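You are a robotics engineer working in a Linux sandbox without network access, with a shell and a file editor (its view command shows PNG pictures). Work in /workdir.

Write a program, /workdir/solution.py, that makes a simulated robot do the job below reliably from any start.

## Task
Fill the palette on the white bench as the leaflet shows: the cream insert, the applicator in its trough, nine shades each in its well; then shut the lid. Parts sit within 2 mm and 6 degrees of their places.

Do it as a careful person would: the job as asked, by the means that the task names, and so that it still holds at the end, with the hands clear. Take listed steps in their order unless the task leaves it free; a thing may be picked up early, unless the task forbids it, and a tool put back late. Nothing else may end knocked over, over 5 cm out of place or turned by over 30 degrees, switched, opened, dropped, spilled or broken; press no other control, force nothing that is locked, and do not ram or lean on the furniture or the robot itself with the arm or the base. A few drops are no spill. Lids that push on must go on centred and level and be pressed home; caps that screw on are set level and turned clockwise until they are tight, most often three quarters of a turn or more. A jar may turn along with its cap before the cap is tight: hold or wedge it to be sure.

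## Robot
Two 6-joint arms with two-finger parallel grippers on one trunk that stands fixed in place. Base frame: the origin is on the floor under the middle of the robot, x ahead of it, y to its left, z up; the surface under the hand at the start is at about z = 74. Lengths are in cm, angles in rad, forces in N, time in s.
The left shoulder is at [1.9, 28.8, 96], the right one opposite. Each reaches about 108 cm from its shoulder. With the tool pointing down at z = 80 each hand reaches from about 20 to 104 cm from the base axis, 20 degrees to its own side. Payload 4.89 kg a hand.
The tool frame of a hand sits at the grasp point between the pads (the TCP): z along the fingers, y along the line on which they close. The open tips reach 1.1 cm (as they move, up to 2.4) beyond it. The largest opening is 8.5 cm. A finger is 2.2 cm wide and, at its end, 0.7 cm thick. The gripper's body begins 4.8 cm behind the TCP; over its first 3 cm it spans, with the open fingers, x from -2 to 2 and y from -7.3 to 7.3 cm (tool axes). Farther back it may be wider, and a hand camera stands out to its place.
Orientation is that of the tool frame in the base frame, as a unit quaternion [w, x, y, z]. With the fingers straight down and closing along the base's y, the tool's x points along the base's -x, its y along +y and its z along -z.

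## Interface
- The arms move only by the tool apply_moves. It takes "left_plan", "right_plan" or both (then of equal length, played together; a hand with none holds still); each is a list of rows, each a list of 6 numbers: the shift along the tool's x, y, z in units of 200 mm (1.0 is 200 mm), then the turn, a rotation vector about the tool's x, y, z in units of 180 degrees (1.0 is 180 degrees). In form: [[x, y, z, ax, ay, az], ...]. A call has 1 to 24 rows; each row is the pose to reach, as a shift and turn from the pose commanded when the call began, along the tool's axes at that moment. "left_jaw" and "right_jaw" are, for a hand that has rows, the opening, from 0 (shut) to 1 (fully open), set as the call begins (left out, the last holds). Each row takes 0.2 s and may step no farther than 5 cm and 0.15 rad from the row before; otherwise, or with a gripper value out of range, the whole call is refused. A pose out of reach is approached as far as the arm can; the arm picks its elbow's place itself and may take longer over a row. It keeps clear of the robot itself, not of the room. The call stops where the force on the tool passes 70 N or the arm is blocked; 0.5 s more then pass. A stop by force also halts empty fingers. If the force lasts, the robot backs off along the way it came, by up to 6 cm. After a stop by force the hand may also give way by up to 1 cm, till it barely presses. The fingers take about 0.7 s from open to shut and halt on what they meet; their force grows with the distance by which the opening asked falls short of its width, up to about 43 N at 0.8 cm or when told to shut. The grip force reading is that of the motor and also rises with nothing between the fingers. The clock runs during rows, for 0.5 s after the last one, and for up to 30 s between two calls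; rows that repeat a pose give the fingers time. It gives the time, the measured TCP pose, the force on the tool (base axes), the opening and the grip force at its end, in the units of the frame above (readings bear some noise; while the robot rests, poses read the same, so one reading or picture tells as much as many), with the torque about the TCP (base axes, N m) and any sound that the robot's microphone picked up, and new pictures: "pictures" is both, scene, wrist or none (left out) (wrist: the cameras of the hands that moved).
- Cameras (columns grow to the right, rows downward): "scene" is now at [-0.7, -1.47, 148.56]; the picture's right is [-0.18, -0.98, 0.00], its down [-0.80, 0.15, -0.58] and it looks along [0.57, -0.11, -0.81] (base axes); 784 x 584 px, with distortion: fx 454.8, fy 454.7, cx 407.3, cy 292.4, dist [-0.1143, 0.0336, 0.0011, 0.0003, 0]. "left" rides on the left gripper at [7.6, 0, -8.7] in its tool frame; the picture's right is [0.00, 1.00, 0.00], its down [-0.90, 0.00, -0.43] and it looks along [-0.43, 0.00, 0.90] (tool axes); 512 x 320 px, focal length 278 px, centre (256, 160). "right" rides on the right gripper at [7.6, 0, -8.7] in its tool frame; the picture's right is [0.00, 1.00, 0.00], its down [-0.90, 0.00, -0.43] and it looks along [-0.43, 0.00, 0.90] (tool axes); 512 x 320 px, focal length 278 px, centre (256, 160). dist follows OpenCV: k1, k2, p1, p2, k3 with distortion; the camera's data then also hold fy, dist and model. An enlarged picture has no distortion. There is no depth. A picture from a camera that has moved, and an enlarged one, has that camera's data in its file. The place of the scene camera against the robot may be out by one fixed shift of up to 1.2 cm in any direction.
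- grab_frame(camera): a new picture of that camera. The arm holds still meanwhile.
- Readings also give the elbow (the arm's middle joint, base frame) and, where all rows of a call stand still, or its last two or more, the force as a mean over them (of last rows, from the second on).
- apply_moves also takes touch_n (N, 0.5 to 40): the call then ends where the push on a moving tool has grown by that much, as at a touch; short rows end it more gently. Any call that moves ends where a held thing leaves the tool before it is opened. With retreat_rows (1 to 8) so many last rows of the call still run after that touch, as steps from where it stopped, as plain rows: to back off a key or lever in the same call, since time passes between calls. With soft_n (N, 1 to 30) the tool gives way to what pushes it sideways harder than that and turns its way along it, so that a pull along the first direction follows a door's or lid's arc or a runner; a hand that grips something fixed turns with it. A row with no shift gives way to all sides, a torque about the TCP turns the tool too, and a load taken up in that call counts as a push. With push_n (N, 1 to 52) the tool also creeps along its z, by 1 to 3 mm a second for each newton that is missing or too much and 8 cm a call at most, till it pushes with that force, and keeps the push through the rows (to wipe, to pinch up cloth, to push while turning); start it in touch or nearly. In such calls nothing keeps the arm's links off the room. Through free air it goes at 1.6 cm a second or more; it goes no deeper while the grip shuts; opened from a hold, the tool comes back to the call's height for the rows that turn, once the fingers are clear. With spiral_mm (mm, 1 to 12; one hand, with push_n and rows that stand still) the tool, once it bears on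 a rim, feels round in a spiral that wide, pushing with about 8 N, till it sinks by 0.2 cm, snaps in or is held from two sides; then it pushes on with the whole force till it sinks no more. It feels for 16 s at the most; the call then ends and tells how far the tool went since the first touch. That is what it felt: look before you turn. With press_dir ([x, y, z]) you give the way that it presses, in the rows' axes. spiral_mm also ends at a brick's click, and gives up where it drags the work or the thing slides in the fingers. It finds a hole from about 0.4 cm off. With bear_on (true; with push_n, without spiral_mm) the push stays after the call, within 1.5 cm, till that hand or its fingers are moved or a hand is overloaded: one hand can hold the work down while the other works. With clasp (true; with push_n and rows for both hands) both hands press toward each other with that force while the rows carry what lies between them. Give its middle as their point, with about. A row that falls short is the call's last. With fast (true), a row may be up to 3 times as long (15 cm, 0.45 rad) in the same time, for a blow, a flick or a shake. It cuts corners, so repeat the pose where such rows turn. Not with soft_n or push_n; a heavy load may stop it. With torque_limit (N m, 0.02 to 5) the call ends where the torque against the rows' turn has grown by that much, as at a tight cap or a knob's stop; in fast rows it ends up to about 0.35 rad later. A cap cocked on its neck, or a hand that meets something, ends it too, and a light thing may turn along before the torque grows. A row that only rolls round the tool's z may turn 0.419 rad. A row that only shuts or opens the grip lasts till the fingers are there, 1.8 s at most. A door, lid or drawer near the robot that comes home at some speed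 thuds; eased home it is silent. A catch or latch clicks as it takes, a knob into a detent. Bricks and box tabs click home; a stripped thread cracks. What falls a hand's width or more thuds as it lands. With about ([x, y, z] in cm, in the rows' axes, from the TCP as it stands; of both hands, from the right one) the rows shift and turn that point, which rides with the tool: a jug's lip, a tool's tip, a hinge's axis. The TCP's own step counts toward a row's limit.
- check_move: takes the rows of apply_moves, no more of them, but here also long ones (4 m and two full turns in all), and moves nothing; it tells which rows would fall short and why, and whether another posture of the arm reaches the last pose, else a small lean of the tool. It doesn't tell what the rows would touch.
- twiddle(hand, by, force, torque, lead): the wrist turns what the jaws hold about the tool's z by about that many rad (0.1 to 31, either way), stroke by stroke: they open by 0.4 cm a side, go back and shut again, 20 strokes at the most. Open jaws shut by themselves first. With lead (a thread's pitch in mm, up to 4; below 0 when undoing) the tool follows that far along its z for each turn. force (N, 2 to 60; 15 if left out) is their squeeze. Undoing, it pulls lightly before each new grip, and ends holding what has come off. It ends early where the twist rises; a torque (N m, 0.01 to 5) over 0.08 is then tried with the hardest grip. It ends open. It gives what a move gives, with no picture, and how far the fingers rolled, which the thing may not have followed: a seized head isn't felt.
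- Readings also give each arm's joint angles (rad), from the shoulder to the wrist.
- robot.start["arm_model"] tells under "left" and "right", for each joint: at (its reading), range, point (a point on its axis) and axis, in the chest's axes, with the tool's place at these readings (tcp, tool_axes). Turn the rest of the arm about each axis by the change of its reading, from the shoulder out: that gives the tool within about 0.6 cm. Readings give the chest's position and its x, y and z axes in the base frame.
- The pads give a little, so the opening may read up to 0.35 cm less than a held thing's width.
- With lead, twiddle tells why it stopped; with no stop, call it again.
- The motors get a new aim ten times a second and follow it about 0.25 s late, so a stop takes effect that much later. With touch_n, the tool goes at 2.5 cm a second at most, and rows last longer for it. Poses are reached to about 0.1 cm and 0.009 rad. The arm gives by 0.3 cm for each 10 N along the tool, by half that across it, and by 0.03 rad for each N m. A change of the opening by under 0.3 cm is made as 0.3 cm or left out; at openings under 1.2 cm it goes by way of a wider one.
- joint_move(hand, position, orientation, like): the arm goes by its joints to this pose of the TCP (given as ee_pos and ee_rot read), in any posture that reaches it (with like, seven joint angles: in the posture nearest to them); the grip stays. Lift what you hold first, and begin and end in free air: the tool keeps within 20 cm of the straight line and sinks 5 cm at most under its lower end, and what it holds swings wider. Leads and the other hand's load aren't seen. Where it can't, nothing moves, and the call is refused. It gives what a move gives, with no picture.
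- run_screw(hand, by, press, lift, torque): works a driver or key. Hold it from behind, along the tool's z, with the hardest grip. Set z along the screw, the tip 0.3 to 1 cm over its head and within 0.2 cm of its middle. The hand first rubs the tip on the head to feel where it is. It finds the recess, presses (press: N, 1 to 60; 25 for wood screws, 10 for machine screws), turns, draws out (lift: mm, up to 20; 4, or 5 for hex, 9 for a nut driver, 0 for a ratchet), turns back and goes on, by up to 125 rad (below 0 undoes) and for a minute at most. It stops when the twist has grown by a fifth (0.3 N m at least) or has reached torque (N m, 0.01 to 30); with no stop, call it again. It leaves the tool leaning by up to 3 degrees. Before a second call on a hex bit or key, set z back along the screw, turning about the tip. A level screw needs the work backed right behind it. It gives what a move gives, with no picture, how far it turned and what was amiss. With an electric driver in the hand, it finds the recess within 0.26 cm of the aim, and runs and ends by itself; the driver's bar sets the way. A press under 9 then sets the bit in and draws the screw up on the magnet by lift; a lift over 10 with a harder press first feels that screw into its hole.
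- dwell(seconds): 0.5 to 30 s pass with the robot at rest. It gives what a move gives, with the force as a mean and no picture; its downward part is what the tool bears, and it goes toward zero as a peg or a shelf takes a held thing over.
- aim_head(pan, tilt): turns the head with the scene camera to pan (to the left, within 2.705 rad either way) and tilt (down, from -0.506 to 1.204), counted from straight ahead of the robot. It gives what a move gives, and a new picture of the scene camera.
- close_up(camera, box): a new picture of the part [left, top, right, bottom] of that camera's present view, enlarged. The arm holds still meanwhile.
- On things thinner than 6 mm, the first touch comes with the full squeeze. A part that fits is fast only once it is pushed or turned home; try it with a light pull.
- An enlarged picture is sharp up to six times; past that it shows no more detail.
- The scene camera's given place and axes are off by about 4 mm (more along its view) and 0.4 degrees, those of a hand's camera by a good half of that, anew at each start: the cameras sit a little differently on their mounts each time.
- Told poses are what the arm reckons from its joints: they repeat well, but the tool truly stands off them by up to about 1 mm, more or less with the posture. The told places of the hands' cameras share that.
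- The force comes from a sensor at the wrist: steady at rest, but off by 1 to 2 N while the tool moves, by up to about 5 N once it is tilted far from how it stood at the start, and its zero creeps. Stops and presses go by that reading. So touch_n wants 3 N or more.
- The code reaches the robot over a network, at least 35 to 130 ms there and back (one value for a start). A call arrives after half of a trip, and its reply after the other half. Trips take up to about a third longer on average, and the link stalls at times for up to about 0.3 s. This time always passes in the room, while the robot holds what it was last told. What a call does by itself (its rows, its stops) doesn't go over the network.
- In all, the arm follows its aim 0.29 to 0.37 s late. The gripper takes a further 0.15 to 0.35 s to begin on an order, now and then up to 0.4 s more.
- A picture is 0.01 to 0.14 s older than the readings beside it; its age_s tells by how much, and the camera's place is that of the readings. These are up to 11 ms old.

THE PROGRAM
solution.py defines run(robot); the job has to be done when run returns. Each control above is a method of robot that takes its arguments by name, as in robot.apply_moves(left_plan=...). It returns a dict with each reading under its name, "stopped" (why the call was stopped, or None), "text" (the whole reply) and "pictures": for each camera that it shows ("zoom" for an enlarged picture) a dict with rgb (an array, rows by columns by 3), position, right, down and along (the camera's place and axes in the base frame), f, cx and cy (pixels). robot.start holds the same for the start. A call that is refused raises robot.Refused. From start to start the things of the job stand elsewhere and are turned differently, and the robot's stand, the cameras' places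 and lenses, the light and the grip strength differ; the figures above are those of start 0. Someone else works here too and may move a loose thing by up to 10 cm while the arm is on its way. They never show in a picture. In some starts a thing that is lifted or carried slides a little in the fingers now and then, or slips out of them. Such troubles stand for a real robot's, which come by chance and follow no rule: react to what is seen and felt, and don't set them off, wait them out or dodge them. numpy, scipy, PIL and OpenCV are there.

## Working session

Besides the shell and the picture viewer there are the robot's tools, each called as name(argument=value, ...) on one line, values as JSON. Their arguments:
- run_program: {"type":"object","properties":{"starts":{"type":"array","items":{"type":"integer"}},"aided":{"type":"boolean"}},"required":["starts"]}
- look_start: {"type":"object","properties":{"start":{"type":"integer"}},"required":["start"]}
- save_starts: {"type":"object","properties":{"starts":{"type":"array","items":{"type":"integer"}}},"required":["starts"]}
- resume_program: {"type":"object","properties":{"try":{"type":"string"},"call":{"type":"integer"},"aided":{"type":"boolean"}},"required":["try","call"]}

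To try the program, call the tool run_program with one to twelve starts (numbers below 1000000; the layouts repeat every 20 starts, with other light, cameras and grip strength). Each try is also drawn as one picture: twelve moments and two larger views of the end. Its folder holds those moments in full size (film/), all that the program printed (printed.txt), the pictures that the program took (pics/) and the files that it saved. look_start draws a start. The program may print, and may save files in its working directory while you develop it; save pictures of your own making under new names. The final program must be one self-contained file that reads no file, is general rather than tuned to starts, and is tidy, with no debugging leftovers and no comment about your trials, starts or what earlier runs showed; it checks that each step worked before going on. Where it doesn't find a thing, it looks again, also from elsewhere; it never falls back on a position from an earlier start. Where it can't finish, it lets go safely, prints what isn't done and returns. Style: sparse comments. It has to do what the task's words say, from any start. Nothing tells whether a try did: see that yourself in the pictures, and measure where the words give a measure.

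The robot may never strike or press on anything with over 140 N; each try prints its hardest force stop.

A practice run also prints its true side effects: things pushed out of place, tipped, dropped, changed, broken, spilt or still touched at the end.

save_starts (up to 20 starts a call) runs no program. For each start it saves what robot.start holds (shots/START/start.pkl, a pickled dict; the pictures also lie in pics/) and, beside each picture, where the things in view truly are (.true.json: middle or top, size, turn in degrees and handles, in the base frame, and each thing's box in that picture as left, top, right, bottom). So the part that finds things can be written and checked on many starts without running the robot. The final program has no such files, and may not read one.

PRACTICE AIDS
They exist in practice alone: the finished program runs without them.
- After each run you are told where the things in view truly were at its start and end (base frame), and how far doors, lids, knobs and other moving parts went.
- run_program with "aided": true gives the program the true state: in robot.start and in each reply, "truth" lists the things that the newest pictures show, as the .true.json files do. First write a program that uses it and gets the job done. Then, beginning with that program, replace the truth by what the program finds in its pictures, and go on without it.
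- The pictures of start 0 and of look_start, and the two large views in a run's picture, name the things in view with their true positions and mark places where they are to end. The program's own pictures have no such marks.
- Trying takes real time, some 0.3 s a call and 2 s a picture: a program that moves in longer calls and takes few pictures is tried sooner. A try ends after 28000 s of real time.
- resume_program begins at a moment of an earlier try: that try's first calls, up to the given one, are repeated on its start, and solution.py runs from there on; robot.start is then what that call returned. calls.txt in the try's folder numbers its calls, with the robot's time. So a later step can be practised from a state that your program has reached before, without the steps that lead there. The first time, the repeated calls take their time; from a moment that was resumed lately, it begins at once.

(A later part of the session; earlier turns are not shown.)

```bash
cd /workdir; sed -n 318,540p src/c_job.py
```

```text
        """Draws the palette over the bench with the fingertips on its front wall."""
        self.measure_palette(hand)
        start, self.shaken = self.palette.p, True
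        if self.touch_front(hand, 0.0) is not None:
            hand.go(hand.aim.moved(-0.2 * UP))
            hand.go(hand.aim.moved(shift), step=0.4, rest=1)
            self.seen["palette"] = self.palette.moved(shift)
        self.measure_palette(hand)
        self.drawn += (self.palette.p - start) * [1, 1, 0]

    def make_room(self, hand, has_room, attempt):
        """Draws the palette away from its lid's side, to where `has_room` is true of it."""
        away = spin(UP * (0, 1.0, -1.0)[attempt % 3]) @ -self.palette.R[:, 1]
        needed = (d for d in np.arange(1, 8, 0.5) if has_room(self.palette.moved(away * d)))
        self.slide_palette(hand, away * (next(needed, 4.0) + 0.3))

    def measure(self, part, views, guesses, spread=FREE, reach=0.3, slack=0.03):
        """A loose part's pose, which may be tilted, and how well it fits."""
        fits = [fit(facing, part.outline, guess, spread, reach, slack) for guess in guesses
                if (facing := [view for view in views if view.faces(guess)])]
        fits = [(part.upright(pose), share) for pose, share in fits
                if not isinstance(part, Pan) or any(part.likeness(view, pose) for view in views)]
        pose, share = best_of(fits + [(None, 0.0)])
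        if part is INSERT and 0.4 < share < 0.9:
            # The wells repeat, so a fit that is one well off looks nearly right.
            return best_of([fit(views, part.outline, pose.advanced(well), spread, reach, slack)
                            for well in WELLS.values()])
        return pose, share

    def locate(self, hand, part, yaw, closely):
        """Measures a part from over the lid, if need be from several sides. Gives the views that show it."""
        centre, size = self.seen[part.name].p, max(part.half)
        if not closely:
            view = self.look_down(hand, centre, yaw, size + 2.8, past=4 - size * 0.6)
            match = part.spot(view, centre, 2.8, self.avoided(part))
            if match and match[0] > 0.6:
                pose, share = fit([view], part.outline, match[1], (0.3, 0.3, 1.0, 0.01, 0.01, 0.1))
                if share > 0.6:
                    self.seen[part.name] = part.upright(pose)
                    return [view]
        centre = np.array([*centre[:2], hand.rim])
        views = [self.look_down(hand, centre, turn, size + 4.5, past=-2) for turn in hand.sides]
        guesses = [Pose(view.at_height(match[1].p, hand.rim + height), match[1].R)
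                   for view, leaning in itertools.product(views, (False, True))
                   if (match := part.spot(view, centre, 4.5, self.avoided(part), leaning))
                   for height in (-0.7, -0.1, 0.5)]
        pose, share = self.measure(part, views, guesses)
        if share < part.agreement:
            return []
        self.seen[part.name] = pose
        return views

    def on_perch(self, hand, part, view, pose):
        """The finer pose of a part that rests in its tray as it should, else the pose as it is."""
        if not self.is_perched(hand, part, pose):
            return pose
        start = Pose.level(view.at_height(pose.p, hand.rim + part.perch), pose.yaw)
        level, share = fit([view], part.outline, start, LEVEL, 0.15)
        return level if share > 0.6 else pose

    def is_sunk(self, hand, part, pose):
        """Whether a part lies down in its place, where the fingers can't take it."""
        place = self.place_of(hand, part)
        if part is APPLICATOR:
            return apart(pose.p, place.p) < 0.6 and pose.p[2] < hand.rim and pose.tilt < 0.04
        return apart(pose.p, place.p) < 0.12 and pose.p[2] + part.half[0] * pose.tilt < place.p[2] + 0.19

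    def pick(self, part, fumbled):
        """Finds a part and grips it. Gives the hand and the part's pose in it."""
        shifts, missed, self.false_leads = 0, [], []
        if part.name not in self.seen:
            self.search(part)
        last_seen, failures = self.seen[part.name].p, 0
        for attempt in range(16):
            hand = self.hand_for(self.seen[part.name].p)
            options, views = self.grips(hand, part, self.seen[part.name], self.palette), []
            if options or fumbled:
                views = self.locate(hand, part, options[0].yaw if options else 0.0, fumbled or attempt > 2)
                failures = 0 if views else failures + 1
                if not views:
                    self.false_leads += [(part.name, self.seen[part.name].p)] * (failures > 1)
                    if not self.look_around(hand, part, last_seen):
                        self.search(part)
                    continue
                last_seen = self.seen[part.name].p
                options = self.grips(hand, part, self.seen[part.name], self.palette, missed, views)
            pose = self.seen[part.name]
            if fumbled and self.is_sunk(hand, part, pose):
                return hand, None
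            if not options:
                self.make_room(hand, lambda palette: self.grips(hand, part, pose, palette, missed, views), shifts)
                shifts += 1
                continue
            top = max(part.corners(pose)[:, 2].max(), hand.rim + 0.5)
            above = tips_at(np.array([*pose.p[:2], top + 1.5]), options[0].yaw, part.opening)
            if not self.fly(hand, above, width=part.opening):
                self.measure_palette(hand)
                continue
            near = hand.look(pose.p, max(part.half) + 1)
            if near.faces(pose):
                pose, share = self.measure(part, [*views, near], [pose])
                if share < 0.65 or fit([near], part.outline, pose, LEVEL, 0.15)[1] < 0.5:
                    continue
                self.seen[part.name] = pose = self.on_perch(hand, part, near, pose)
            options = self.grips(hand, part, pose, self.palette, missed, views)
            options = [goal for goal in options if abs(goal.yaw - above.yaw) < 0.3]
            if options:
                missed.append(options[0])
                if held := self.grip(hand, part, pose, options[0], len(missed) < 4):
                    return hand, held
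        raise Stuck(f"the {part.name} can't be picked up")

    def grip(self, hand, part, pose, goal, choosy):
        """Takes a part if the fingertips get far enough down its sides. Gives its pose in the hand."""
        above = goal.advanced(UP * (part.depth + 0.5 + np.sin(min(pose.tilt, 0.6))))
        hand.go(above.at_height(max(above.p[2], hand.aim.p[2])), above)
        grounded = hand.feel_to(goal)
        bite = hand.pose.local(pose.p)[2] + tip_reach(part.width) + pose.tilt * (not part.leans_much(pose))
        on_bench = hand.tips < hand.rim - PALETTE_HEIGHT + 0.15
        if bite < part.bite * (1 if choosy and not on_bench else 0.5):
            return None
        if grounded and (on_bench or bite < part.bite):
            hand.pinch(part.squeeze)
        else:
            hand.set_jaw(part.squeeze)
        if not hand.holds(part):
            hand.set_jaw(part.opening)
            return None
        held = hand.pose.inverse() @ pose
        held = Pose.leaning([held.p[0], hand.middle, held.p[2]], 0, held.swing)
        return self.in_hand(hand, hand.look_at_load(part), part, held, GRIPPED)

    def take_over(self, taker, giver, part, face):
        """Grips a pan that the other hand holds out, by the two sides that are free."""
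        for _ in range(3):
            if not giver.holds(part):
                break
            taker.go(face.advanced(6 * UP), width=part.opening, rest=1)
            pose, share = fit([taker.look(face.p, 3)], part.outline, face, (0.2, 0.2, 0.1, 0.01, 0.1, 0.02))
            goal = pose.advanced([0, -taker.middle, tip_reach(part.width) - part.depth])
            if share > 0.5:
                taker.settle(goal.advanced(1.6 * UP))
                if held := self.grip(taker, part, pose, goal, True):
                    giver.set_jaw(part.opening)
                    return held
        return None

    def turn_over(self, part):
        """Passes a pan that lies face down from hand to hand. Gives the second hand and the pan's pose in it."""
        for side in (1, -1):
            self.hand_for(MEETING.p + [0, 100 * side, 0])
        giver, back = self.pick(UpturnedPan(part.name), True)
        if back is None:
            raise Stuck(f"the {part.name} lies face down in its well")
        taker, found_at = self.hands[giver is self.hands[0]], giver.aim
        offer, ready = (MEETING @ Pose.leaning(0 * UP, yaw, [-QUARTER * hand.side, 0, 0])
                        for hand, yaw in ((giver, QUARTER * giver.side), (taker, 0.0)))
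        self.rise(giver)
        held = None
        if giver.go(found_at.at_height(MEETING.p[2]), offer, step=3, rest=1) and giver.holds(part):
            taker.go(ready.advanced(18 * UP))
            held = self.take_over(taker, giver, part, Pose(giver.pose(back(-PAN_THICK * UP)), ready.R))
            taker.go(taker.aim.advanced(8 * UP), step=1)
        self.park(taker)
        giver.go(found_at.at_height(MEETING.p[2]))
        if giver.holds(part):
            self.fly(giver, found_at)
            giver.set_jaw(part.opening)
        if held:
            self.park(giver)
            self.fly(taker, self.stand_over(taker, part, held, 0.0, SAFE_HEIGHT))
        return taker, held

    # ------------------------------------------------------------ putting in

    def in_hand(self, hand, view, part, held, spread):
        """Measures the held part anew. Once gripped, it can only slide down or tip in the fingers."""
        expected = hand.pose @ held
        pose, share = fit([view], part.held_outline, expected, spread, 0.25)
        if share < 0.6:
            starts = [expected.moved(-slide * UP).nudged(np.r_[0, 0, 0, 0, lean, 0])
                      for slide in (0.2, 0.5, -0.2) for lean in (0, -0.3, 0.3)]
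            spread = (*spread[:4], 0.15, spread[5])
            pose, share = best_of([fit([view], part.held_outline, start, spread, 0.25) for start in starts])
            if share < 0.7:
                return held
        held = hand.pose.inverse() @ pose
        hand.middles.append(held.p[1])
        return Pose([held.p[0], hand.middle, held.p[2]], held.R)

    def find_place(self, hand, view, part):
        """Measures a part's place on the edges around it. None if they aren't where they were."""
        base = INSERT if part in PANS else PALETTE
        expected = self.place_of(hand, base)
        pose, share = fit([view], base.outline, expected, LEVEL)
        if share < 0.92:
            starts = [expected.advanced(shift) for shift in grid(*[(0, -0.35, 0.35)] * 2)]
            pose, share = best_of([fit([view], base.outline, start, LEVEL) for start in starts])
        if share < (0.85 if base is INSERT else 0.65):
            return None
        return pose @ expected.inverse() @ self.place_of(hand, part)

    def follow(self, hand, part, place):
        """Takes note of where the palette stands, from where a part's place was found."""
        self.seen["palette"] = mean_pose([place @ self.place_of(hand, part).inverse() @ self.place_of(hand, PALETTE)])

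    def sight(self, hand, part, held):
        """Measures the held part and its place from close by. Gives the part's pose and whether the place shows."""
        view = hand.look_at_load(part)
        held = self.in_hand(hand, view, part, held, SLID)
        if part not in PANS:
            view = hand.look()
        place = self.find_place(hand, view.hidden_by(part.boxes(held)), part)
        if place:
            self.follow(hand, part, place)
        return held, place is not None

    def stand_over(self, hand, part, held, yaw, height):
        """The hand's pose that has the part level over its place and nothing lower than `height` over the rim."""
        place = self.place_of(hand, part)
        yaw += wrap(place.yaw - held.yaw - yaw, part.period) if part.period else 0.0
        axes = spin(UP * yaw) @ spin(-held.swing * part.leans_much(held))
        middle = axes @ held(UP * sum(part.heights) / 2)
```

```bash
cd /workdir; sed -n 1,330p src/a_vision.py
```

```text
"""Fills the eyeshadow palette as its leaflet shows and shuts the lid. Lengths in cm, angles in rad."""
import copy
import itertools

import cv2
import numpy as np
from scipy import fft, ndimage
from scipy.optimize import least_squares
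from scipy.spatial.transform import Rotation

UP = np.array([0.0, 0.0, 1.0])
QUARTER = np.pi / 2
BENCH = 74.0
NO_BOXES = np.empty((0, 2, 3))

# The leaflet's rows, from the hinge toward the trough.
LEAFLET = [["ivory", "peach", "lemon"], ["pink", "coral", "marigold"], ["lilac", "berry", "cocoa"]]

# Each shade's shape, hue with its leeway (degrees), saturation, and brightness over that of the tray.
SHADES = {
    "ivory": ("square", 40, 25, (0.0, 0.4), (1.6, 99)),
    "peach": ("round", 26, 9, (0.45, 0.88), (1.45, 99)),
    "lemon": ("square", 52, 10, (0.55, 1.01), (1.2, 99)),
    "pink": ("square", -8, 14, (0.3, 0.7), (1.2, 99)),
    "coral": ("round", 3, 7, (0.55, 1.01), (1.45, 99)),
    "marigold": ("square", 33, 8, (0.8, 1.01), (1.2, 99)),
    "lilac": ("square", -92, 25, (0.2, 0.65), (1.2, 99)),
    "berry": ("round", -34, 20, (0.6, 1.01), (0.7, 99)),
    "cocoa": ("round", 19, 9, (0.45, 1.01), (0.4, 1.45)),
}

# The palette's frame lies in the middle of its rim's plane, with y toward the hinge.
PALETTE_HALF = (6.2, 7.25)
PALETTE_HEIGHT = 1.2
POCKET_Y, POCKET_HALF, POCKET_DEPTH = 1.05, 5.5, 0.48
TROUGH_Y, TROUGH_HALF = -5.75, 0.8
HINGE_Y, LID_LENGTH, LID_OPEN, LID_SHUT_HEIGHT = 7.2, 14.5, np.radians(140), 0.4
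INSERT_HALF, INSERT_THICK, WELL_HALF, PITCH = 5.45, 0.3, 1.36, 3.4
PAN_HALF, POWDER_HALF, LABEL_RADIUS, PAN_THICK = 1.3, 1.245, 0.95, 0.35
STICK_RADIUS, HANDLE_HALF, FERRULE_END, STICK_HALF = 0.35, 2.62, 3.63, 5.05
WELLS = {shade: np.array([(column - 1) * PITCH, (1 - row) * PITCH, 0.0])
         for row, shades in enumerate(LEAFLET) for column, shade in enumerate(shades)}


# ---------------------------------------------------------------- geometry

def wrap(angle, period=2 * np.pi):
    return (angle + period / 2) % period - period / 2


def spin(vector):
    return Rotation.from_rotvec(vector).as_matrix()


def apart(a, b):
    return float(np.hypot(*(a - b)[:2]))


def grid(xs, ys):
    return np.array([[x, y, 0.0] for x in xs for y in ys])


class Pose:
    def __init__(self, place, axes):
        self.p, self.R = np.array(place, float), np.array(axes, float)

    @classmethod
    def level(cls, place, yaw):
        return cls(place, spin(UP * yaw))

    @classmethod
    def leaning(cls, place, yaw, swing):
        return cls(place, spin(swing) @ spin(UP * yaw))

    def __call__(self, points):
        return self.p + np.asarray(points, float) @ self.R.T

    def __matmul__(self, other):
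        return Pose(self(other.p), self.R @ other.R)

    def local(self, points):
        return (points - self.p) @ self.R

    def inverse(self):
        return Pose(-self.p @ self.R, self.R.T)

    def nudged(self, change):
        """Shifted and turned along its own axes."""
        return Pose(self(change[:3]), self.R @ spin(change[3:]))

    def advanced(self, shift):
        """Shifted along its own axes."""
        return Pose(self(shift), self.R)

    def moved(self, shift):
        return Pose(self.p + shift, self.R)

    def at_height(self, z):
        return Pose([*self.p[:2], z], self.R)

    def change_to(self, other):
        return np.r_[self.local(other.p), Rotation.from_matrix(self.R.T @ other.R).as_rotvec()]

    @property
    def yaw(self):
        return float(np.arctan2(self.R[1, 0] - self.R[0, 1], self.R[0, 0] + self.R[1, 1]))

    @property
    def swing(self):
        """The turn about a level axis that is left when the yaw is taken out."""
        return Rotation.from_matrix(self.R @ spin(-UP * self.yaw)).as_rotvec()

    @property
    def tilt(self):
        return float(np.arccos(np.clip(self.R[2, 2], -1, 1)))


def mean_pose(poses):
    yaw = np.angle(sum(np.exp(1j * pose.yaw) for pose in poses))
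    return Pose.level(np.mean([pose.p for pose in poses], 0), yaw)


def inside_boxes(points, boxes):
    """How far points lie outside the nearest box; boxes are pairs of low and high corners."""
    points = points[..., None, :]
    return np.maximum(boxes[:, 0] - points, points - boxes[:, 1]).max(-1).min(-1)


def behind_boxes(eye, points, boxes):
    ray = points[..., None, :] - eye
    ray = np.where(np.abs(ray) < 1e-9, 1e-9, ray)
    a, b = (boxes[:, 0] - eye) / ray, (boxes[:, 1] - eye) / ray
    enter, leave = np.minimum(a, b).max(-1), np.maximum(a, b).min(-1)
    return ((enter < leave) & (enter < 1) & (leave > 0)).any(-1)


# ---------------------------------------------------------------- pictures

def white_of(rgb):
    """The colour cast: the commonest tint among the bright pixels."""
    pixels = rgb[::3, ::3].reshape(-1, 3).astype(float)
    pixels = pixels[(pixels.max(1) < 250) & (pixels.min(1) > 30)]
    if len(pixels) < 50:
        return np.ones(3)
    tint = np.log(pixels) - np.log(pixels).mean(1, keepdims=True)
    weight = pixels.min(1) ** 2
    mode = np.average(tint, 0, weight)
    for spread in (0.2, 0.1, 0.05, 0.05):
        mode = np.average(tint, 0, weight * np.exp(-((tint - mode) ** 2).sum(1) / (2 * spread ** 2)) + 1e-9)
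    return np.exp(mode)


def hue_saturation(rgb):
    hsv = cv2.cvtColor(np.asarray(rgb, np.float32).reshape(1, -1, 3), cv2.COLOR_RGB2HSV)[0]
    return wrap(hsv[:, 0], 360), hsv[:, 1]


class View:
    """A picture with its camera; `boxes`, in the frame `tool`, hide what lies behind them."""

    def __init__(self, picture, white=None, mount=np.zeros(6), tool=None, boxes=None):
        self.white = white_of(picture["rgb"]) if white is None else white
        self.image = (picture["rgb"] / self.white).astype(np.float32)
        self.told = Pose(picture["position"], np.array([picture[k] for k in ("right", "down", "along")]).T)
        self.camera = self.told.nudged(mount)
        self.focal, self.centre = picture["f"], np.array([picture["cx"], picture["cy"]]) - 0.5
        self.tool, self.boxes = tool, boxes
        self.brightest = np.percentile(self.image[::4, ::4].min(-1), 90)
        self.searches = {}

    def pixels(self, points):
        q = self.camera.local(points)
        return self.focal * q[..., :2] / np.maximum(q[..., 2:], 1e-3) + self.centre

    def density(self, point):
        return self.focal / np.linalg.norm(point - self.camera.p)

    def shows(self, points):
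        pixels = self.pixels(points)
        seen = ((pixels > 1) & (pixels < np.array(self.image.shape[1::-1]) - 2)).all(-1)
        if self.boxes is not None:
            seen &= ~behind_boxes(self.tool.local(self.camera.p), self.tool.local(points), self.boxes)
        return seen

    def colours(self, points, blur=0.0):
        image = cv2.GaussianBlur(self.image, (0, 0), blur) if blur > 0.4 else self.image
        pixels = self.pixels(points).astype(np.float32)
        rows = pixels.reshape(-1, pixels.shape[-2], 2)
        found = cv2.remap(image, rows[..., 0], rows[..., 1], cv2.INTER_LINEAR, borderMode=cv2.BORDER_REPLICATE)
        return found.reshape(*pixels.shape[:-1], 3)

    def hidden_by(self, boxes):
        view = copy.copy(self)
        view.boxes, view.searches = np.r_[self.boxes, boxes], {}
        return view

    def faces(self, pose):
        sight = pose.local(self.camera.p)
        return sight[2] > 0.4 * np.linalg.norm(sight)

    def visible_colours(self, points):
        return self.colours(points)[self.shows(points)]

    def roughness(self, points):
        """For those of the points that show: 0 on bare ground, up to 1 at the edge of anything."""
        around = points[:, None] + grid(*[(-0.05, 0.05)] * 2)
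        logs = np.log(self.colours(around, 0.07 * self.density(points[0])) + 12)
        return np.minimum(np.linalg.norm(np.ptp(logs, axis=1), axis=-1) / 0.15, 1)[self.shows(points)]

    def at_height(self, point, z):
        """Where the ray through a point comes to that height."""
        ray = point - self.camera.p
        return self.camera.p + ray * (z - self.camera.p[2]) / ray[2]

    def on_plane(self, pixels, pose, camera=None, height=0.0):
        """Where the pixels' rays come to that height in a pose's frame."""
        camera = camera or self.camera
        rays = np.c_[(pixels - self.centre) / self.focal, np.ones(len(pixels))] @ camera.R.T @ pose.R
        eye = pose.local(camera.p)
        return eye + rays * ((height - eye[2]) / rays[:, 2])[:, None]


# ---------------------------------------------------------------- outlines

SAMPLES = 9
EDGE_SWELL = 0.015


def edge(start, end, normal, wall, piece, height=0.0):
    """A straight top edge in pieces; its normal points off the face, over a wall that deep."""
    start, end = np.array([*start, height]), np.array([*end, height])
    count = max(1, round(np.linalg.norm(end - start) / piece))
    points = np.linspace(start, end, count * SAMPLES).reshape(count, SAMPLES, 3)
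    return [(row, np.tile([*normal, 0.0], (SAMPLES, 1)), wall) for row in points]


def rectangle(middle, half, outward, wall, piece, corner=0.2):
    pieces = []
    for axis, sign in itertools.product((0, 1), (-1, 1)):
        normal = np.eye(2)[axis] * sign
        along = np.eye(2)[1 - axis] * (half[1 - axis] - corner)
        foot = np.array(middle[:2]) + normal * half[axis]
        pieces += edge(foot - along, foot + along, normal * outward, wall, piece)
    return pieces


def circle(radius, wall, count):
    angles = np.linspace(0, 2 * np.pi, count * SAMPLES, endpoint=False).reshape(count, SAMPLES)
    normals = np.stack([np.cos(angles), np.sin(angles), 0 * angles], -1)
    return [(row * radius, row, wall) for row in normals]


class Outline:
    """Edge pieces, with `contrast`, which rates the colour profiles taken across them."""

    def __init__(self, pieces, contrast):
        self.points, self.normals, self.walls = (np.array(column) for column in zip(*pieces))
        self.contrast = contrast


def orange_ends(profiles):
    return -np.gradient(profiles[..., 0] - profiles[..., 2], axis=-1)


def cream_ends(profiles):
    return -np.gradient(profiles.mean(-1), axis=-1) / 5


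def colour_changes(profiles):
    slope = np.gradient(profiles, axis=-2)
    grey = slope.mean(-1, keepdims=True)
    return np.sqrt(((slope - grey) ** 2).sum(-1) + 0.4 * grey[..., 0] ** 2)


def tint_changes(profiles):
    """Rises where the colour departs from that of the face, whatever the shading."""
    tint = profiles[:, :4].mean(1, keepdims=True) + 1e-3
    tint /= np.linalg.norm(tint, axis=-1, keepdims=True)
    foreign = np.linalg.norm(profiles - (profiles * tint).sum(-1, keepdims=True) * tint, axis=-1)
    ceiling = np.linalg.norm(profiles[:, :4].mean(1), axis=-1, keepdims=True) + 40
    return np.gradient(np.minimum(foreign, ceiling), axis=-1)


def trace(view, pose, outline, reach):
    """Finds, within reach of each piece, the first clear edge met on the way off the face."""
    density = view.density(pose.p)
    step = max(0.5 / density, reach / 40)
    offsets = np.arange(-reach - 2 * step, reach + 2.5 * step, step)
    middle, normal = outline.points[:, SAMPLES // 2], outline.normals[:, SAMPLES // 2]
    eye = pose.local(view.camera.p)
    wall_shown = np.maximum(((eye - middle) * normal).sum(1) * outline.walls / eye[2], 0)
    points = pose(outline.points[:, :, None] + outline.normals[:, :, None] * offsets[:, None])
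    usable = view.shows(pose(outline.points[:, ::SAMPLES // 2])).all(1)
    ranked = np.sort(view.colours(points), axis=1)
    profiles = ndimage.gaussian_filter1d(ranked[:, 2:-2].mean(1), max(0.7, 0.012 / step), axis=1)
    strength = outline.contrast(profiles) / (step * density) * view.shows(points[:, SAMPLES // 2])
    inner = strength[:, 1:-1]
    peaks = (inner >= strength[:, :-2]) & (inner > strength[:, 2:]) & (strength[:, 2:] != 0)
    peaks &= inner > np.maximum(0.4 * inner.max(1, keepdims=True), 0.5)
    found = np.flatnonzero(usable & peaks.any(1))
    at = peaks[found].argmax(1) + 1
    before, top, after = (strength[found, at + k] for k in (-1, 0, 1))
    shift = offsets[at] + step * 0.5 * (before - after) / (before - 2 * top + after)
    pixels = view.pixels(pose(middle[found] + normal[found] * shift[:, None]))
    scale = np.sqrt(0.012 ** 2 + (0.4 / density) ** 2 + wall_shown[found] ** 2)
    return Trace(view, pixels, middle[found], normal[found], scale, int(usable.sum()))


class Trace:
    def __init__(self, view, pixels, points, normals, scale, sought):
        self.view, self.pixels, self.points, self.normals = view, pixels, points, normals
        self.scale, self.sought = scale, sought

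    def misfit(self, pose, camera=None, swell=0.0):
        seen = self.view.on_plane(self.pixels, pose, camera, self.points[:, 2])
        return (((seen - self.points) * self.normals).sum(1) - swell) / self.scale


def solve(misfit, spread, start, leeway):
    """Robust least squares over parameters that are zero but for `spread`."""
    spread = np.asarray(spread, float)

    def residuals(scaled):
        errors = misfit(scaled * spread)
        return np.r_[np.sign(errors) * leeway * np.sqrt(np.log1p((errors / leeway) ** 2)), scaled]

    return least_squares(residuals, start / spread, method="lm", xtol=1e-4, ftol=1e-4).x * spread


def fit(views, outline, guess, spread, reach=0.3, slack=0.03):
```

```bash
cd /workdir; sed -n 330,600p src/a_vision.py; cat ed.py; cat sm.py; cat tr.sh
```

```text
def fit(views, outline, guess, spread, reach=0.3, slack=0.03):
    """Refines a pose on the edges in the views, whose cameras may stand off by `slack`.

    Gives the pose with the share of edges that agree.
    """
    slacks = [slack] * (2 * len(views)) if len(views) > 1 else []

    def poses(values):
        pose = guess.nudged(values[:6])
        return [pose.moved([x, y, 0]) for x, y in values[7:].reshape(-1, 2)] or [pose]

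    def misfits(values):
        return [t.misfit(pose, swell=values[6]) for t, pose in zip(traces, poses(values))]

    change = np.zeros(7 + len(slacks))
    for distance, leeway in ((reach, 8), (reach * 0.7, 4), (0.12, 2), (0.1, 1.5)):
        traces = [trace(view, pose, outline, max(distance, 3 / view.density(pose.p)))
                  for view, pose in zip(views, poses(change))]
        change = solve(lambda values: np.concatenate(misfits(values)), (*spread, EDGE_SWELL, *slacks), change, leeway)
    agreeing = [t.normals[np.abs(misfit) < 2.5] for t, misfit in zip(traces, misfits(change))]
    normals = np.concatenate(agreeing)[:, :2]
    pinned = np.linalg.eigvalsh(normals.T @ normals)[0] > 1.5
    return guess.nudged(change[:6]), len(normals) / sum(t.sought for t in traces) if pinned else 0.0


def calibrate(views, outline, guess):
    """Finds the camera's true seat on the hand from views of one level outline at a known height."""
    traces = []
    for view, start in views:
        pose, _ = fit([view], outline, start, (0.3, 0.3, 0.4, 0.01, 0.01, 0.03), 0.4)
        traces.append(trace(view, pose, outline, max(0.1, 3 / view.density(pose.p))))

    def misfit(values):
        pose = guess.nudged(np.r_[values[6:8], 0, 0, 0, values[8]])
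        return np.concatenate([t.misfit(pose, t.view.told.nudged(values[:6])) for t in traces])

    values = np.zeros(9)
    for leeway in (20, 4, 1.5):
        values = solve(misfit, (0.3, 0.3, 0.3, 0.006, 0.006, 0.006, 1, 1, 0.1), values, leeway)
    share = np.sum(np.abs(misfit(values)) < 2.5) / max(1, sum(t.sought for t in traces))
    return values[:6], guess.nudged(np.r_[values[6:8], 0, 0, 0, values[8]]), share


# ---------------------------------------------------------------- searching a picture

def candidates(view, outline, centre, radius, turns, density, count):
    """Poses near `centre` at which the picture's edges run along the outline, best first."""
    size = np.abs(outline.points).max() * np.sqrt(2)
    cells = fft.next_fast_len(int(2 * (radius + size) * density) + 2)
    axis = (np.arange(cells) - cells // 2) / density
    points = centre + np.stack([*np.meshgrid(axis, axis, indexing="ij"), np.zeros((cells, cells))], -1)
    plan = np.log(view.colours(points, 0.5 * view.density(centre) / density) + 12)
    plan = cv2.GaussianBlur(plan, (0, 0), 0.8)
    slope = np.gradient(plan, axis=0) + 1j * np.gradient(plan, axis=1)
    grey = slope.mean(-1, keepdims=True)
    slope = np.concatenate([2 * (slope - grey), grey], -1)
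    seen = cv2.resize(view.shows(points[::2, ::2]).astype(np.float32), (cells, cells))
    field = (slope ** 2).sum(-1) / ((np.abs(slope) ** 2).sum(-1) + 0.03 ** 2)
    spectrum = fft.fft2((field * seen).astype(np.complex64))
    edges = outline.points.reshape(-1, 3)
    ahead = edges + 0.01 * np.cross(UP, outline.normals.reshape(-1, 3))
    plane, scores = Pose.level(centre, 0), []
    for turn in turns:
        places, next_places = (view.on_plane(view.pixels(centre + a @ turn.T), plane) @ [density, density * 1j, 0]
                               for a in (edges, ahead))
        template = np.zeros((cells, cells), np.complex64)
        at = np.round(places.real).astype(int) % cells, np.round(places.imag).astype(int) % cells
        np.add.at(template, at, -np.exp(2j * np.angle(next_places - places)) / len(places))
        scores.append(fft.ifft2(spectrum * fft.fft2(template).conj()).real)
    scores = np.array(scores) * (np.abs(points - centre).max(-1) <= radius)
    peaks = np.argwhere((scores > 0.2) & (scores == ndimage.maximum_filter(scores, (3, 5, 5), mode="wrap")))
    peaks = sorted(map(tuple, peaks), key=lambda peak: -scores[peak])[:count]
    return [(float(scores[peak]), Pose(points[peak[1:]], turns[peak[0]])) for peak in peaks]


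def share_of(colours, hue, hue_range, low, high=1.01):
    if len(colours) == 0:
        return 0.0
    hues, saturations = hue_saturation(colours)
    hue_fits = (np.abs(wrap(hues - hue, 360)) < hue_range) | (saturations < 0.16)
    return float(np.mean(hue_fits & (saturations >= low) & (saturations < high)))


def tray_around(view, points):
    """The brightness at the points if they lie on a dark tray, else None."""
    colours = view.visible_colours(points)
    if len(colours) < len(points) / 3:
        return None
    colour = np.median(colours, 0)
    return colour.mean() if colour.mean() < 0.65 * view.brightest and np.ptp(colour) < 0.25 * colour.max() else None


def shows_label(view, pose):
    """Whether there is a white disc on grey metal, as on a pan's back."""
    ring = np.array([points[0] for points, _, _ in circle(1, 0, 24)])
    label, metal = pose(ring * (LABEL_RADIUS - 0.17)), pose(ring * (LABEL_RADIUS + 0.17))
    shown = view.shows(label) & view.shows(metal)
    label, metal = view.colours(label)[shown], view.colours(metal)[shown]
    plain = np.all([np.ptp(colours, axis=1) < 0.3 * colours.max(1) for colours in (label, metal)], 0)
    return np.sum(plain & (metal.mean(1) < 0.85 * label.mean(1))) > max(10, 0.75 * shown.sum())


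class Part:
    """What can be searched for: an outline, the turns at which it repeats and a test of its colours.

    A part's frame lies on its top (the applicator's on its axis). `perch` is that frame's height over the
    palette's rim while the part rests in its tray, `depth` how far below the frame the fingertips take it,
    `bite` how far at the least, `shifts` how far off its middle they may, and `agreement` the share of its
    edges that a true find shows.
    """

    leans, bite = (0.15, 0.3), 0.24

    def spot(self, view, centre, radius, avoid=(), leaning=False):
        """The best match in the picture as (score, pose), or None."""
        key = (id(self.outline), *centre, radius, leaning)
        if key not in view.searches:
            swings = [lean * np.array([np.cos(a), np.sin(a), 0]) for lean in self.leans
                      for a in np.linspace(0, 2 * np.pi, int(4 + 10 * lean), endpoint=False)] if leaning else [0 * UP]
            turns = [spin(swing) @ spin(UP * k * self.period / self.turns)
                     for swing in swings if not leaning or view.faces(Pose(centre, spin(swing)))
                     for k in range(self.turns)]
            view.searches[key] = candidates(view, self.outline, centre, radius, turns, self.density, 150)
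        rated = [(score * self.likeness(view, pose), pose) for score, pose in view.searches[key]
                 if all(apart(pose.p, place) > 1.5 for place in avoid)]
        best = max(rated, key=lambda match: match[0], default=(0, None))
        return best if best[0] > self.least else None

    @property
    def held_outline(self):
        return self.outline

    def upright(self, pose):
        """The pose without any turn that the part's shape doesn't show."""
        return pose

    def leans_much(self, pose):
        return pose.tilt * self.half[0] > 0.2

    @property
    def blocks(self):
        """The middle and half size of each solid piece."""
        return [((0, 0), self.half)]

    def corners(self, pose):
        return np.array([pose(list(itertools.product((x - a, x + a), (y - b, y + b), self.heights)))
                         for (x, y), (a, b) in self.blocks]).reshape(-1, 3)

    def boxes(self, pose):
        corners = self.corners(pose).reshape(-1, 8, 3)
        return np.stack([corners.min(1) - 0.1, corners.max(1) + 0.1], 1)


class Palette(Part):
    name, period, turns, density, least = "palette", 2 * np.pi, 90, 3.5, 0.35
    half = PALETTE_HALF
    outline = Outline(edge((-5.9, -7.25), (5.9, -7.25), (0, -1), PALETTE_HEIGHT, 1.3)
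                      + edge((-6.2, -6.9), (-6.2, 6.5), (-1, 0), PALETTE_HEIGHT, 1.3)
                      + edge((6.2, -6.9), (6.2, 6.5), (1, 0), PALETTE_HEIGHT, 1.3)
                      + rectangle((0, POCKET_Y), (POCKET_HALF, POCKET_HALF), -1, POCKET_DEPTH, 1.3, 0.4)
                      + rectangle((0, TROUGH_Y), (POCKET_HALF, TROUGH_HALF), -1, 0.8, 1.3, 0.4),
                      orange_ends)

    def rim_share(self, view, pose):
        rim = np.r_[grid((-5.85, 5.85), np.linspace(-6.5, 6.5, 14)), grid(np.linspace(-5, 5, 11), (-6.9, -4.7, 6.9))]
        return share_of(view.visible_colours(pose(rim)), 24, 13, 0.5)

    def likeness(self, view, pose):
        trough = grid(np.linspace(-5, 5, 11), TROUGH_Y + np.linspace(-0.6, 0.6, 7))
        green = share_of(view.visible_colours(pose(trough)), 110, 50, 0.25)
        shown = view.shows(pose(self.outline.points[:, 0])).mean()
        return self.rim_share(view, pose) * min(1.0, 0.58 + green / 0.25) / max(0.6, shown)


def well_edges(middles, piece):
    return [part for middle in middles
            for part in rectangle(middle, (WELL_HALF, WELL_HALF), -1, INSERT_THICK, piece)]


class Insert(Part):
    name, period, turns, density, least = "insert", QUARTER, 30, 6, 0.3
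    half, heights = (INSERT_HALF, INSERT_HALF), (-INSERT_THICK, 0.0)
    width, opening, squeeze, loose, depth, perch = 2 * (PITCH - WELL_HALF), 4.8, 3.65, 4.5, 0.65, 0.4
    bite, shifts, agreement = 0.38, (0.0, -PITCH, PITCH), 0.65
    outline = Outline(well_edges(WELLS.values(), 0.8) + rectangle((0, 0), (INSERT_HALF,) * 2, 1, INSERT_THICK, 1.3),
                      cream_ends)
    ribs = PITCH * np.array([-1.5, -0.5, 0.5, 1.5])
    blocks = [(np.roll([rib, 0], k), np.roll([PITCH / 2 - WELL_HALF, INSERT_HALF], k)) for rib in ribs for k in (0, 1)]

    def likeness(self, view, pose):
        along = np.linspace(-5, 5, 9)
        colours = view.visible_colours(pose(np.r_[grid(self.ribs, along), grid(along, self.ribs)]))
        return share_of(colours, 40, 25, 0.0, 0.5)


class Applicator(Part):
    name, period, turns, density, least = "applicator", np.pi, 45, 8, 0.3
    half, heights = (STICK_HALF, STICK_RADIUS), (-STICK_RADIUS, STICK_RADIUS)
    width, opening, squeeze, loose, depth, perch = 2 * STICK_RADIUS, 2.0, 0.3, 1.3, 0.5, 0.42
    shifts, agreement = (0.0, -1.3, 1.3), 0.55
    pieces = [piece for side in (-1, 1) for piece in
              edge((-2.4, side * STICK_RADIUS), (2.4, side * STICK_RADIUS), (0, side), 0, 0.6)
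              + edge((side * HANDLE_HALF, -0.12), (side * HANDLE_HALF, 0.12), (side, 0), 0, 0.12, 0.34)
              + edge((side * FERRULE_END, -0.12), (side * FERRULE_END, 0.12), (side, 0), 0, 0.12, 0.28)]
    outline, on_dark = Outline(pieces, colour_changes), Outline(pieces, cream_ends)

    def upright(self, pose):
        x, y, z = pose.R[:, 0]
        return Pose(pose.p, spin(UP * np.arctan2(y, x)) @ spin([0, -np.arcsin(z), 0]))

    def likeness(self, view, pose):
        handle, *ends = (view.visible_colours(pose(grid(xs, (-0.1, 0, 0.1)) + 0.2 * UP)) for xs in (
            np.linspace(-2.2, 2.2, 9), (-3.3, -3.1, -2.9), (2.9, 3.1, 3.3), (-4.6, -4.3, -4.0), (4.0, 4.3, 4.6)))
        if min(len(colours) for colours in (handle, *ends)) == 0:
            return 0.0
        copper = min(share_of(ferrule, 28, 16, 0.25) for ferrule in ends[:2])
        dark = max(np.median(tip) for tip in ends[2:]) < 0.45 * np.median(handle)
        on_tray = tray_around(view, pose(grid(np.linspace(-2, 2, 5), (-1.6, 1.6)))) is not None
        return dark * share_of(handle, 40, 25, 0.0, 0.45) * min(1.0, 3 * copper) * (1.0 if on_tray else 0.7)


class Pan(Part):
    density, least, leans, agreement = 10, 0.4, (0.3, 0.55, 0.8, 1.05), 0.8
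    half, heights = (PAN_HALF, PAN_HALF), (-PAN_THICK, 0.0)
    width, opening, squeeze, loose, depth, perch = 2 * PAN_HALF, 3.4, 2.2, 2.68, 0.54, 0.45
    outlines = {"square": Outline(rectangle((0, 0), (POWDER_HALF,) * 2, 1, 0, 0.5), tint_changes),
                "round": Outline(circle(POWDER_HALF, 0, 16), tint_changes)}
    pale = Outline(rectangle((0, 0), ((POWDER_HALF + PAN_HALF) / 2,) * 2, 1, 0, 0.5), colour_changes)

    def __init__(self, name):
        self.name = name
        self.shape, self.hue, self.hue_range, self.saturation, self.over_tray = SHADES[name]
        self.outline = self.pale if name == "ivory" else self.outlines[self.shape]
        self.period, self.turns = (QUARTER, 12) if self.shape == "square" else (0.0, 1)
        self.shifts = (0.0, -0.6, 0.6, -1.1, 1.1) if self.shape == "square" else (0.0, -0.5, 0.5)

    @property
    def held_outline(self):
        return self.outlines[self.shape]

    def likeness(self, view, pose):
        colours = view.visible_colours(pose(grid(*[np.linspace(-0.65, 0.65, 5)] * 2)))
        if len(colours) < 10:
            return 0.0
        colour = np.median(colours, 0)
        if not share_of(colour[None], self.hue, self.hue_range, *self.saturation):
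            return 0.0
        around = pose(self.outline.points[:, 0] + self.outline.normals[:, 0] * 0.45)
        if self.name == "ivory" and colour.max() < 0.8 * np.median(view.colours(around).max(-1)):
            return 0.0
        if shows_label(view, pose):
            return 0.0
        tray = tray_around(view, pose(self.outline.points[:, 0] * 1.9))
        if tray is None:
            return 0.7
        return float(self.over_tray[0] < colour.max() / tray < self.over_tray[1])


class UpturnedPan(Pan):
    """A pan that lies face down."""

    agreement, label = 0.65, circle(LABEL_RADIUS, 0, 16)
    outlines = {"square": Outline(label + rectangle((0, 0), Pan.half, 1, PAN_THICK, 0.7), colour_changes),
                "round": Outline(label + circle(PAN_HALF, PAN_THICK, 8), colour_changes)}

    def __init__(self, name):
        super().__init__(name)
        self.outline = self.held_outline

    def likeness(self, view, pose):
        return float(shows_label(view, pose))
def sub(p, pairs):
    p='/workdir/src/'+p
    s=open(p).read()
    for a,b in pairs:
        assert s.count(a)==1, (s.count(a), a)
        s=s.replace(a,b)
    open(p,'w').write(s)
"""summary of tries: sm.py 014"""
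import sys,glob,re,os
for d in sorted(glob.glob('runs/'+sys.argv[1]+'*'),key=lambda s:int(s.split('start')[-1])):
    if not os.path.exists(d+'/trace.txt'): continue
    out=[];cur=''
    for l in open(d+'/trace.txt'):
        c=l[1:l.index(']')] if l.startswith('[') else '?'
        if m:=re.search(r'> fill\s+(\w+)',l): out.append(' '+m[1][:4]+':')
        elif ' END ' in l or 'BEFORE LID' in l and 0: out.append('\n      '+l.split(']',1)[1].strip())
        elif m:=re.search(r'DROP \w+ \S+ at \[.* (\S+) *\] tilt (\S+) pal \[ *(\S+) +(\S+) *\]',l): out.append('<z%s t%s %s,%s @%s>'%(m[1],m[2],m[3],m[4],c))
        elif '> shove' in l: out.append('P')
        elif '> roll' in l: out.append('R')
        elif '> slide_home' in l: out.append('L')
        elif '> make_room' in l: out.append('D')
        elif '> search' in l: out.append('S')
        elif '> look_around' in l: out.append('A')
        elif '> sweep' in l: out.append('W')
        elif '> lies_there' in l: out.append('l')
        elif '> go_over' in l: out.append(' OVER:')
        elif '> swing' in l: out.append(' LID:')
        elif '> turn_over' in l: out.append('T')
        elif '< take_over' in l: out.append('h' if 'None' not in l else 'H!')
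        elif ' pinch ' in l: out.append('p')
        elif '< grip' in l: out.append('g' if 'None' not in l else 'G!')
        elif '< is_seated' in l: out.append('+' if 'True' in l else '-')
        elif '< check' in l and 'None' in l: out.append('?')
        elif '< press_lid' in l: out.append('+' if 'True' in l else '-')
        elif '< find_place' in l and 'None' in l: out.append('f')
        elif '< touch_front' in l and 'None' in l and ' 0.00 ' in l: out.append('t')
        elif 'left the tool' in l: out.append('[LOST@%s]'%c)
        elif 'out of reach' in l: out.append('o')
        elif '!!' in l: out.append('{%s@%s}'%(l.split('!!')[1].strip()[:38],c))
        elif m:=re.search(r'in_hand.*<(\S+) \S+ (\S+) y\S+ t(\S+)> -> <(\S+) \S+ (\S+) y\S+ t(\S+)>',l):
            if abs(float(m[2])-float(m[5]))>0.08: out.append('(z%+.2f@%s)'%(float(m[5])-float(m[2]),c))
    print(d[5:],''.join(out))
#!/bin/bash
# tr.sh run from to [all]
if [ -z "$4" ]; then F='< fit|< spot'; else F='^$'; fi
grep -Ev "$F" runs/$1/trace.txt | awk -F'[][]' -v a=${2:-0} -v b=${3:-9999} '$2>=a && $2<=b' | sed 's/   */ /g; s/ t0.000//g' | cut -c1-${W:-170}
```

```bash
cd /workdir; cat exp/e13.py; sed -n 312,320p src/c_job.py; cat runs/054*/printed.txt | head -40
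```

```text
def experiment(robot):
    robot = Spy(robot); job = Job(robot)
    job.seen['palette'] = P(48.0, -8.4, 75.2, -127)
    left, right = job.hands
    for h in job.hands: job.park(h)
    def J(h): return str(np.round(robot.dwell(seconds=0.5)[h.name + '_joint angles'][4:], 2))
    for x, y, yaw in ((50, 10, 0), (38, 40, 2), (72, 35, -2), (40, -12, 1.5), (70, -10, -1.5)):
      for giver, taker in ((left, right), (right, left)):
        M = Pose.level([52, 0, 110], 0.55 * giver.side)
        offer, ready = (M @ Pose.leaning(0 * UP, yaw, [-QUARTER * h.side, 0, 0]) for h, yaw in ((giver, -QUARTER * giver.side), (taker, 0.0)))
        start = Pose.level([x, y * giver.side, 110], yaw)
        giver.go(start); out = [giver.name]
        via = Pose.level(offer.p, offer.yaw)
        out += [giver.go(via, offer, step=3, rest=1), J(giver), taker.go(ready.advanced(14 * UP), rest=1), J(taker), taker.go(ready.advanced(4.5 * UP), rest=1), J(taker)]
        out += [offer.change_to(giver.pose).round(2), ready.change_to(taker.pose).round(2)]
        taker.go(ready.advanced(14 * UP)); job.park(taker); out += [giver.go(via, start), J(giver), J(taker)]
        job.park(giver); print(*out)
        """The rails under the insert point to the nearest pan."""
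        ways = [self.seen[pan.name].p - insert.p for pan in PANS if pan.name in self.seen]
        x, y, _ = min(ways, key=np.linalg.norm, default=insert.R[:, 0])
        return np.arctan2(y, x)

    def slide_palette(self, hand, shift):
        """Draws the palette over the bench with the fingertips on its front wall."""
        self.measure_palette(hand)
        start, self.shaken = self.palette.p, True
left True [4.21 0.78 0.  ] True [ 0.22  0.61 -1.57] True [ 0.28  0.48 -1.57] [-0.07  0.01  0.01  0.   -0.   -0.  ] [-0.07 -0.03  4.5   0.    0.    0.  ] True [1.67 1.57 0.38] [ 1.58  1.57 -0.34]
right True [4.22 0.78 0.01] True [ 0.24  0.61 -1.56] True [ 0.27  0.48 -1.58] [ 0.08 -0.   -0.01  0.   -0.01 -0.  ] [ 0.04  0.01  4.57 -0.   -0.   -0.  ] True [1.68 1.57 0.39] [ 1.58  1.57 -0.34]
left True [4.21 0.77 0.  ] True [ 0.24  0.61 -1.56] True [ 0.27  0.48 -1.58] [ 0.02  0.05  0.05 -0.   -0.    0.  ] [-0.03  0.06  4.44  0.   -0.    0.  ] True [1.56 1.57 1.63] [ 1.58  1.58 -0.34]
right True [4.2  0.77 0.  ] True [ 0.23  0.61 -1.56] True [ 0.27  0.48 -1.58] [-0.    0.02  0.01  0.    0.   -0.  ] [-0.03 -0.04  4.47 -0.01 -0.   -0.  ] True [ 1.55  1.57 -2.37] [ 1.58  1.57 -0.34]
left True [4.2  0.78 0.  ] True [ 0.23  0.61 -1.57] True [ 0.28  0.48 -1.56] [-0.01  0.03 -0.03  0.    0.    0.  ] [-0.05 -0.05  4.47 -0.   -0.   -0.  ] True [ 1.61  1.57 -2.09] [ 1.57  1.57 -0.34]
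right True [ 4.21  0.77 -0.  ] True [ 0.24  0.61 -1.56] True [ 0.27  0.49 -1.57] [-0.06 -0.07  0.02  0.    0.    0.  ] [-0.03 -0.05  4.51 -0.    0.    0.  ] True [1.61 1.57 1.9 ] [ 1.58  1.57 -0.34]
left True [4.22 0.78 0.  ] True [ 0.23  0.61 -1.56] True [ 0.28  0.48 -1.57] [-0.   -0.08 -0.04  0.   -0.   -0.  ] [-0.03 -0.    4.47  0.   -0.    0.  ] True [1.63 1.57 2.3 ] [ 1.57  1.57 -0.34]
right True [4.21 0.78 0.  ] True [ 0.24  0.61 -1.56] True [ 0.29  0.48 -1.56] [-0.01 -0.05  0.02  0.   -0.    0.  ] [-0.09  0.03  4.47  0.   -0.    0.  ] True [ 1.63  1.57 -0.7 ] [ 1.58  1.57 -0.34]
left True [4.21 0.77 0.  ] True [ 0.22  0.61 -1.57] True [ 0.28  0.48 -1.57] [-0.    0.02  0.06 -0.   -0.    0.  ] [ 0.01 -0.    4.53 -0.   -0.   -0.  ] True [ 1.21  1.57 -0.98] [ 1.59  1.57 -0.34]
right True [4.21 0.78 0.  ] True [ 0.23  0.61 -1.57] True [ 0.29  0.48 -1.57] [-0.01  0.08  0.02  0.   -0.   -0.  ] [-0.1   0.08  4.48  0.   -0.    0.  ] True [1.21 1.57 2.02] [ 1.58  1.57 -0.34]
```

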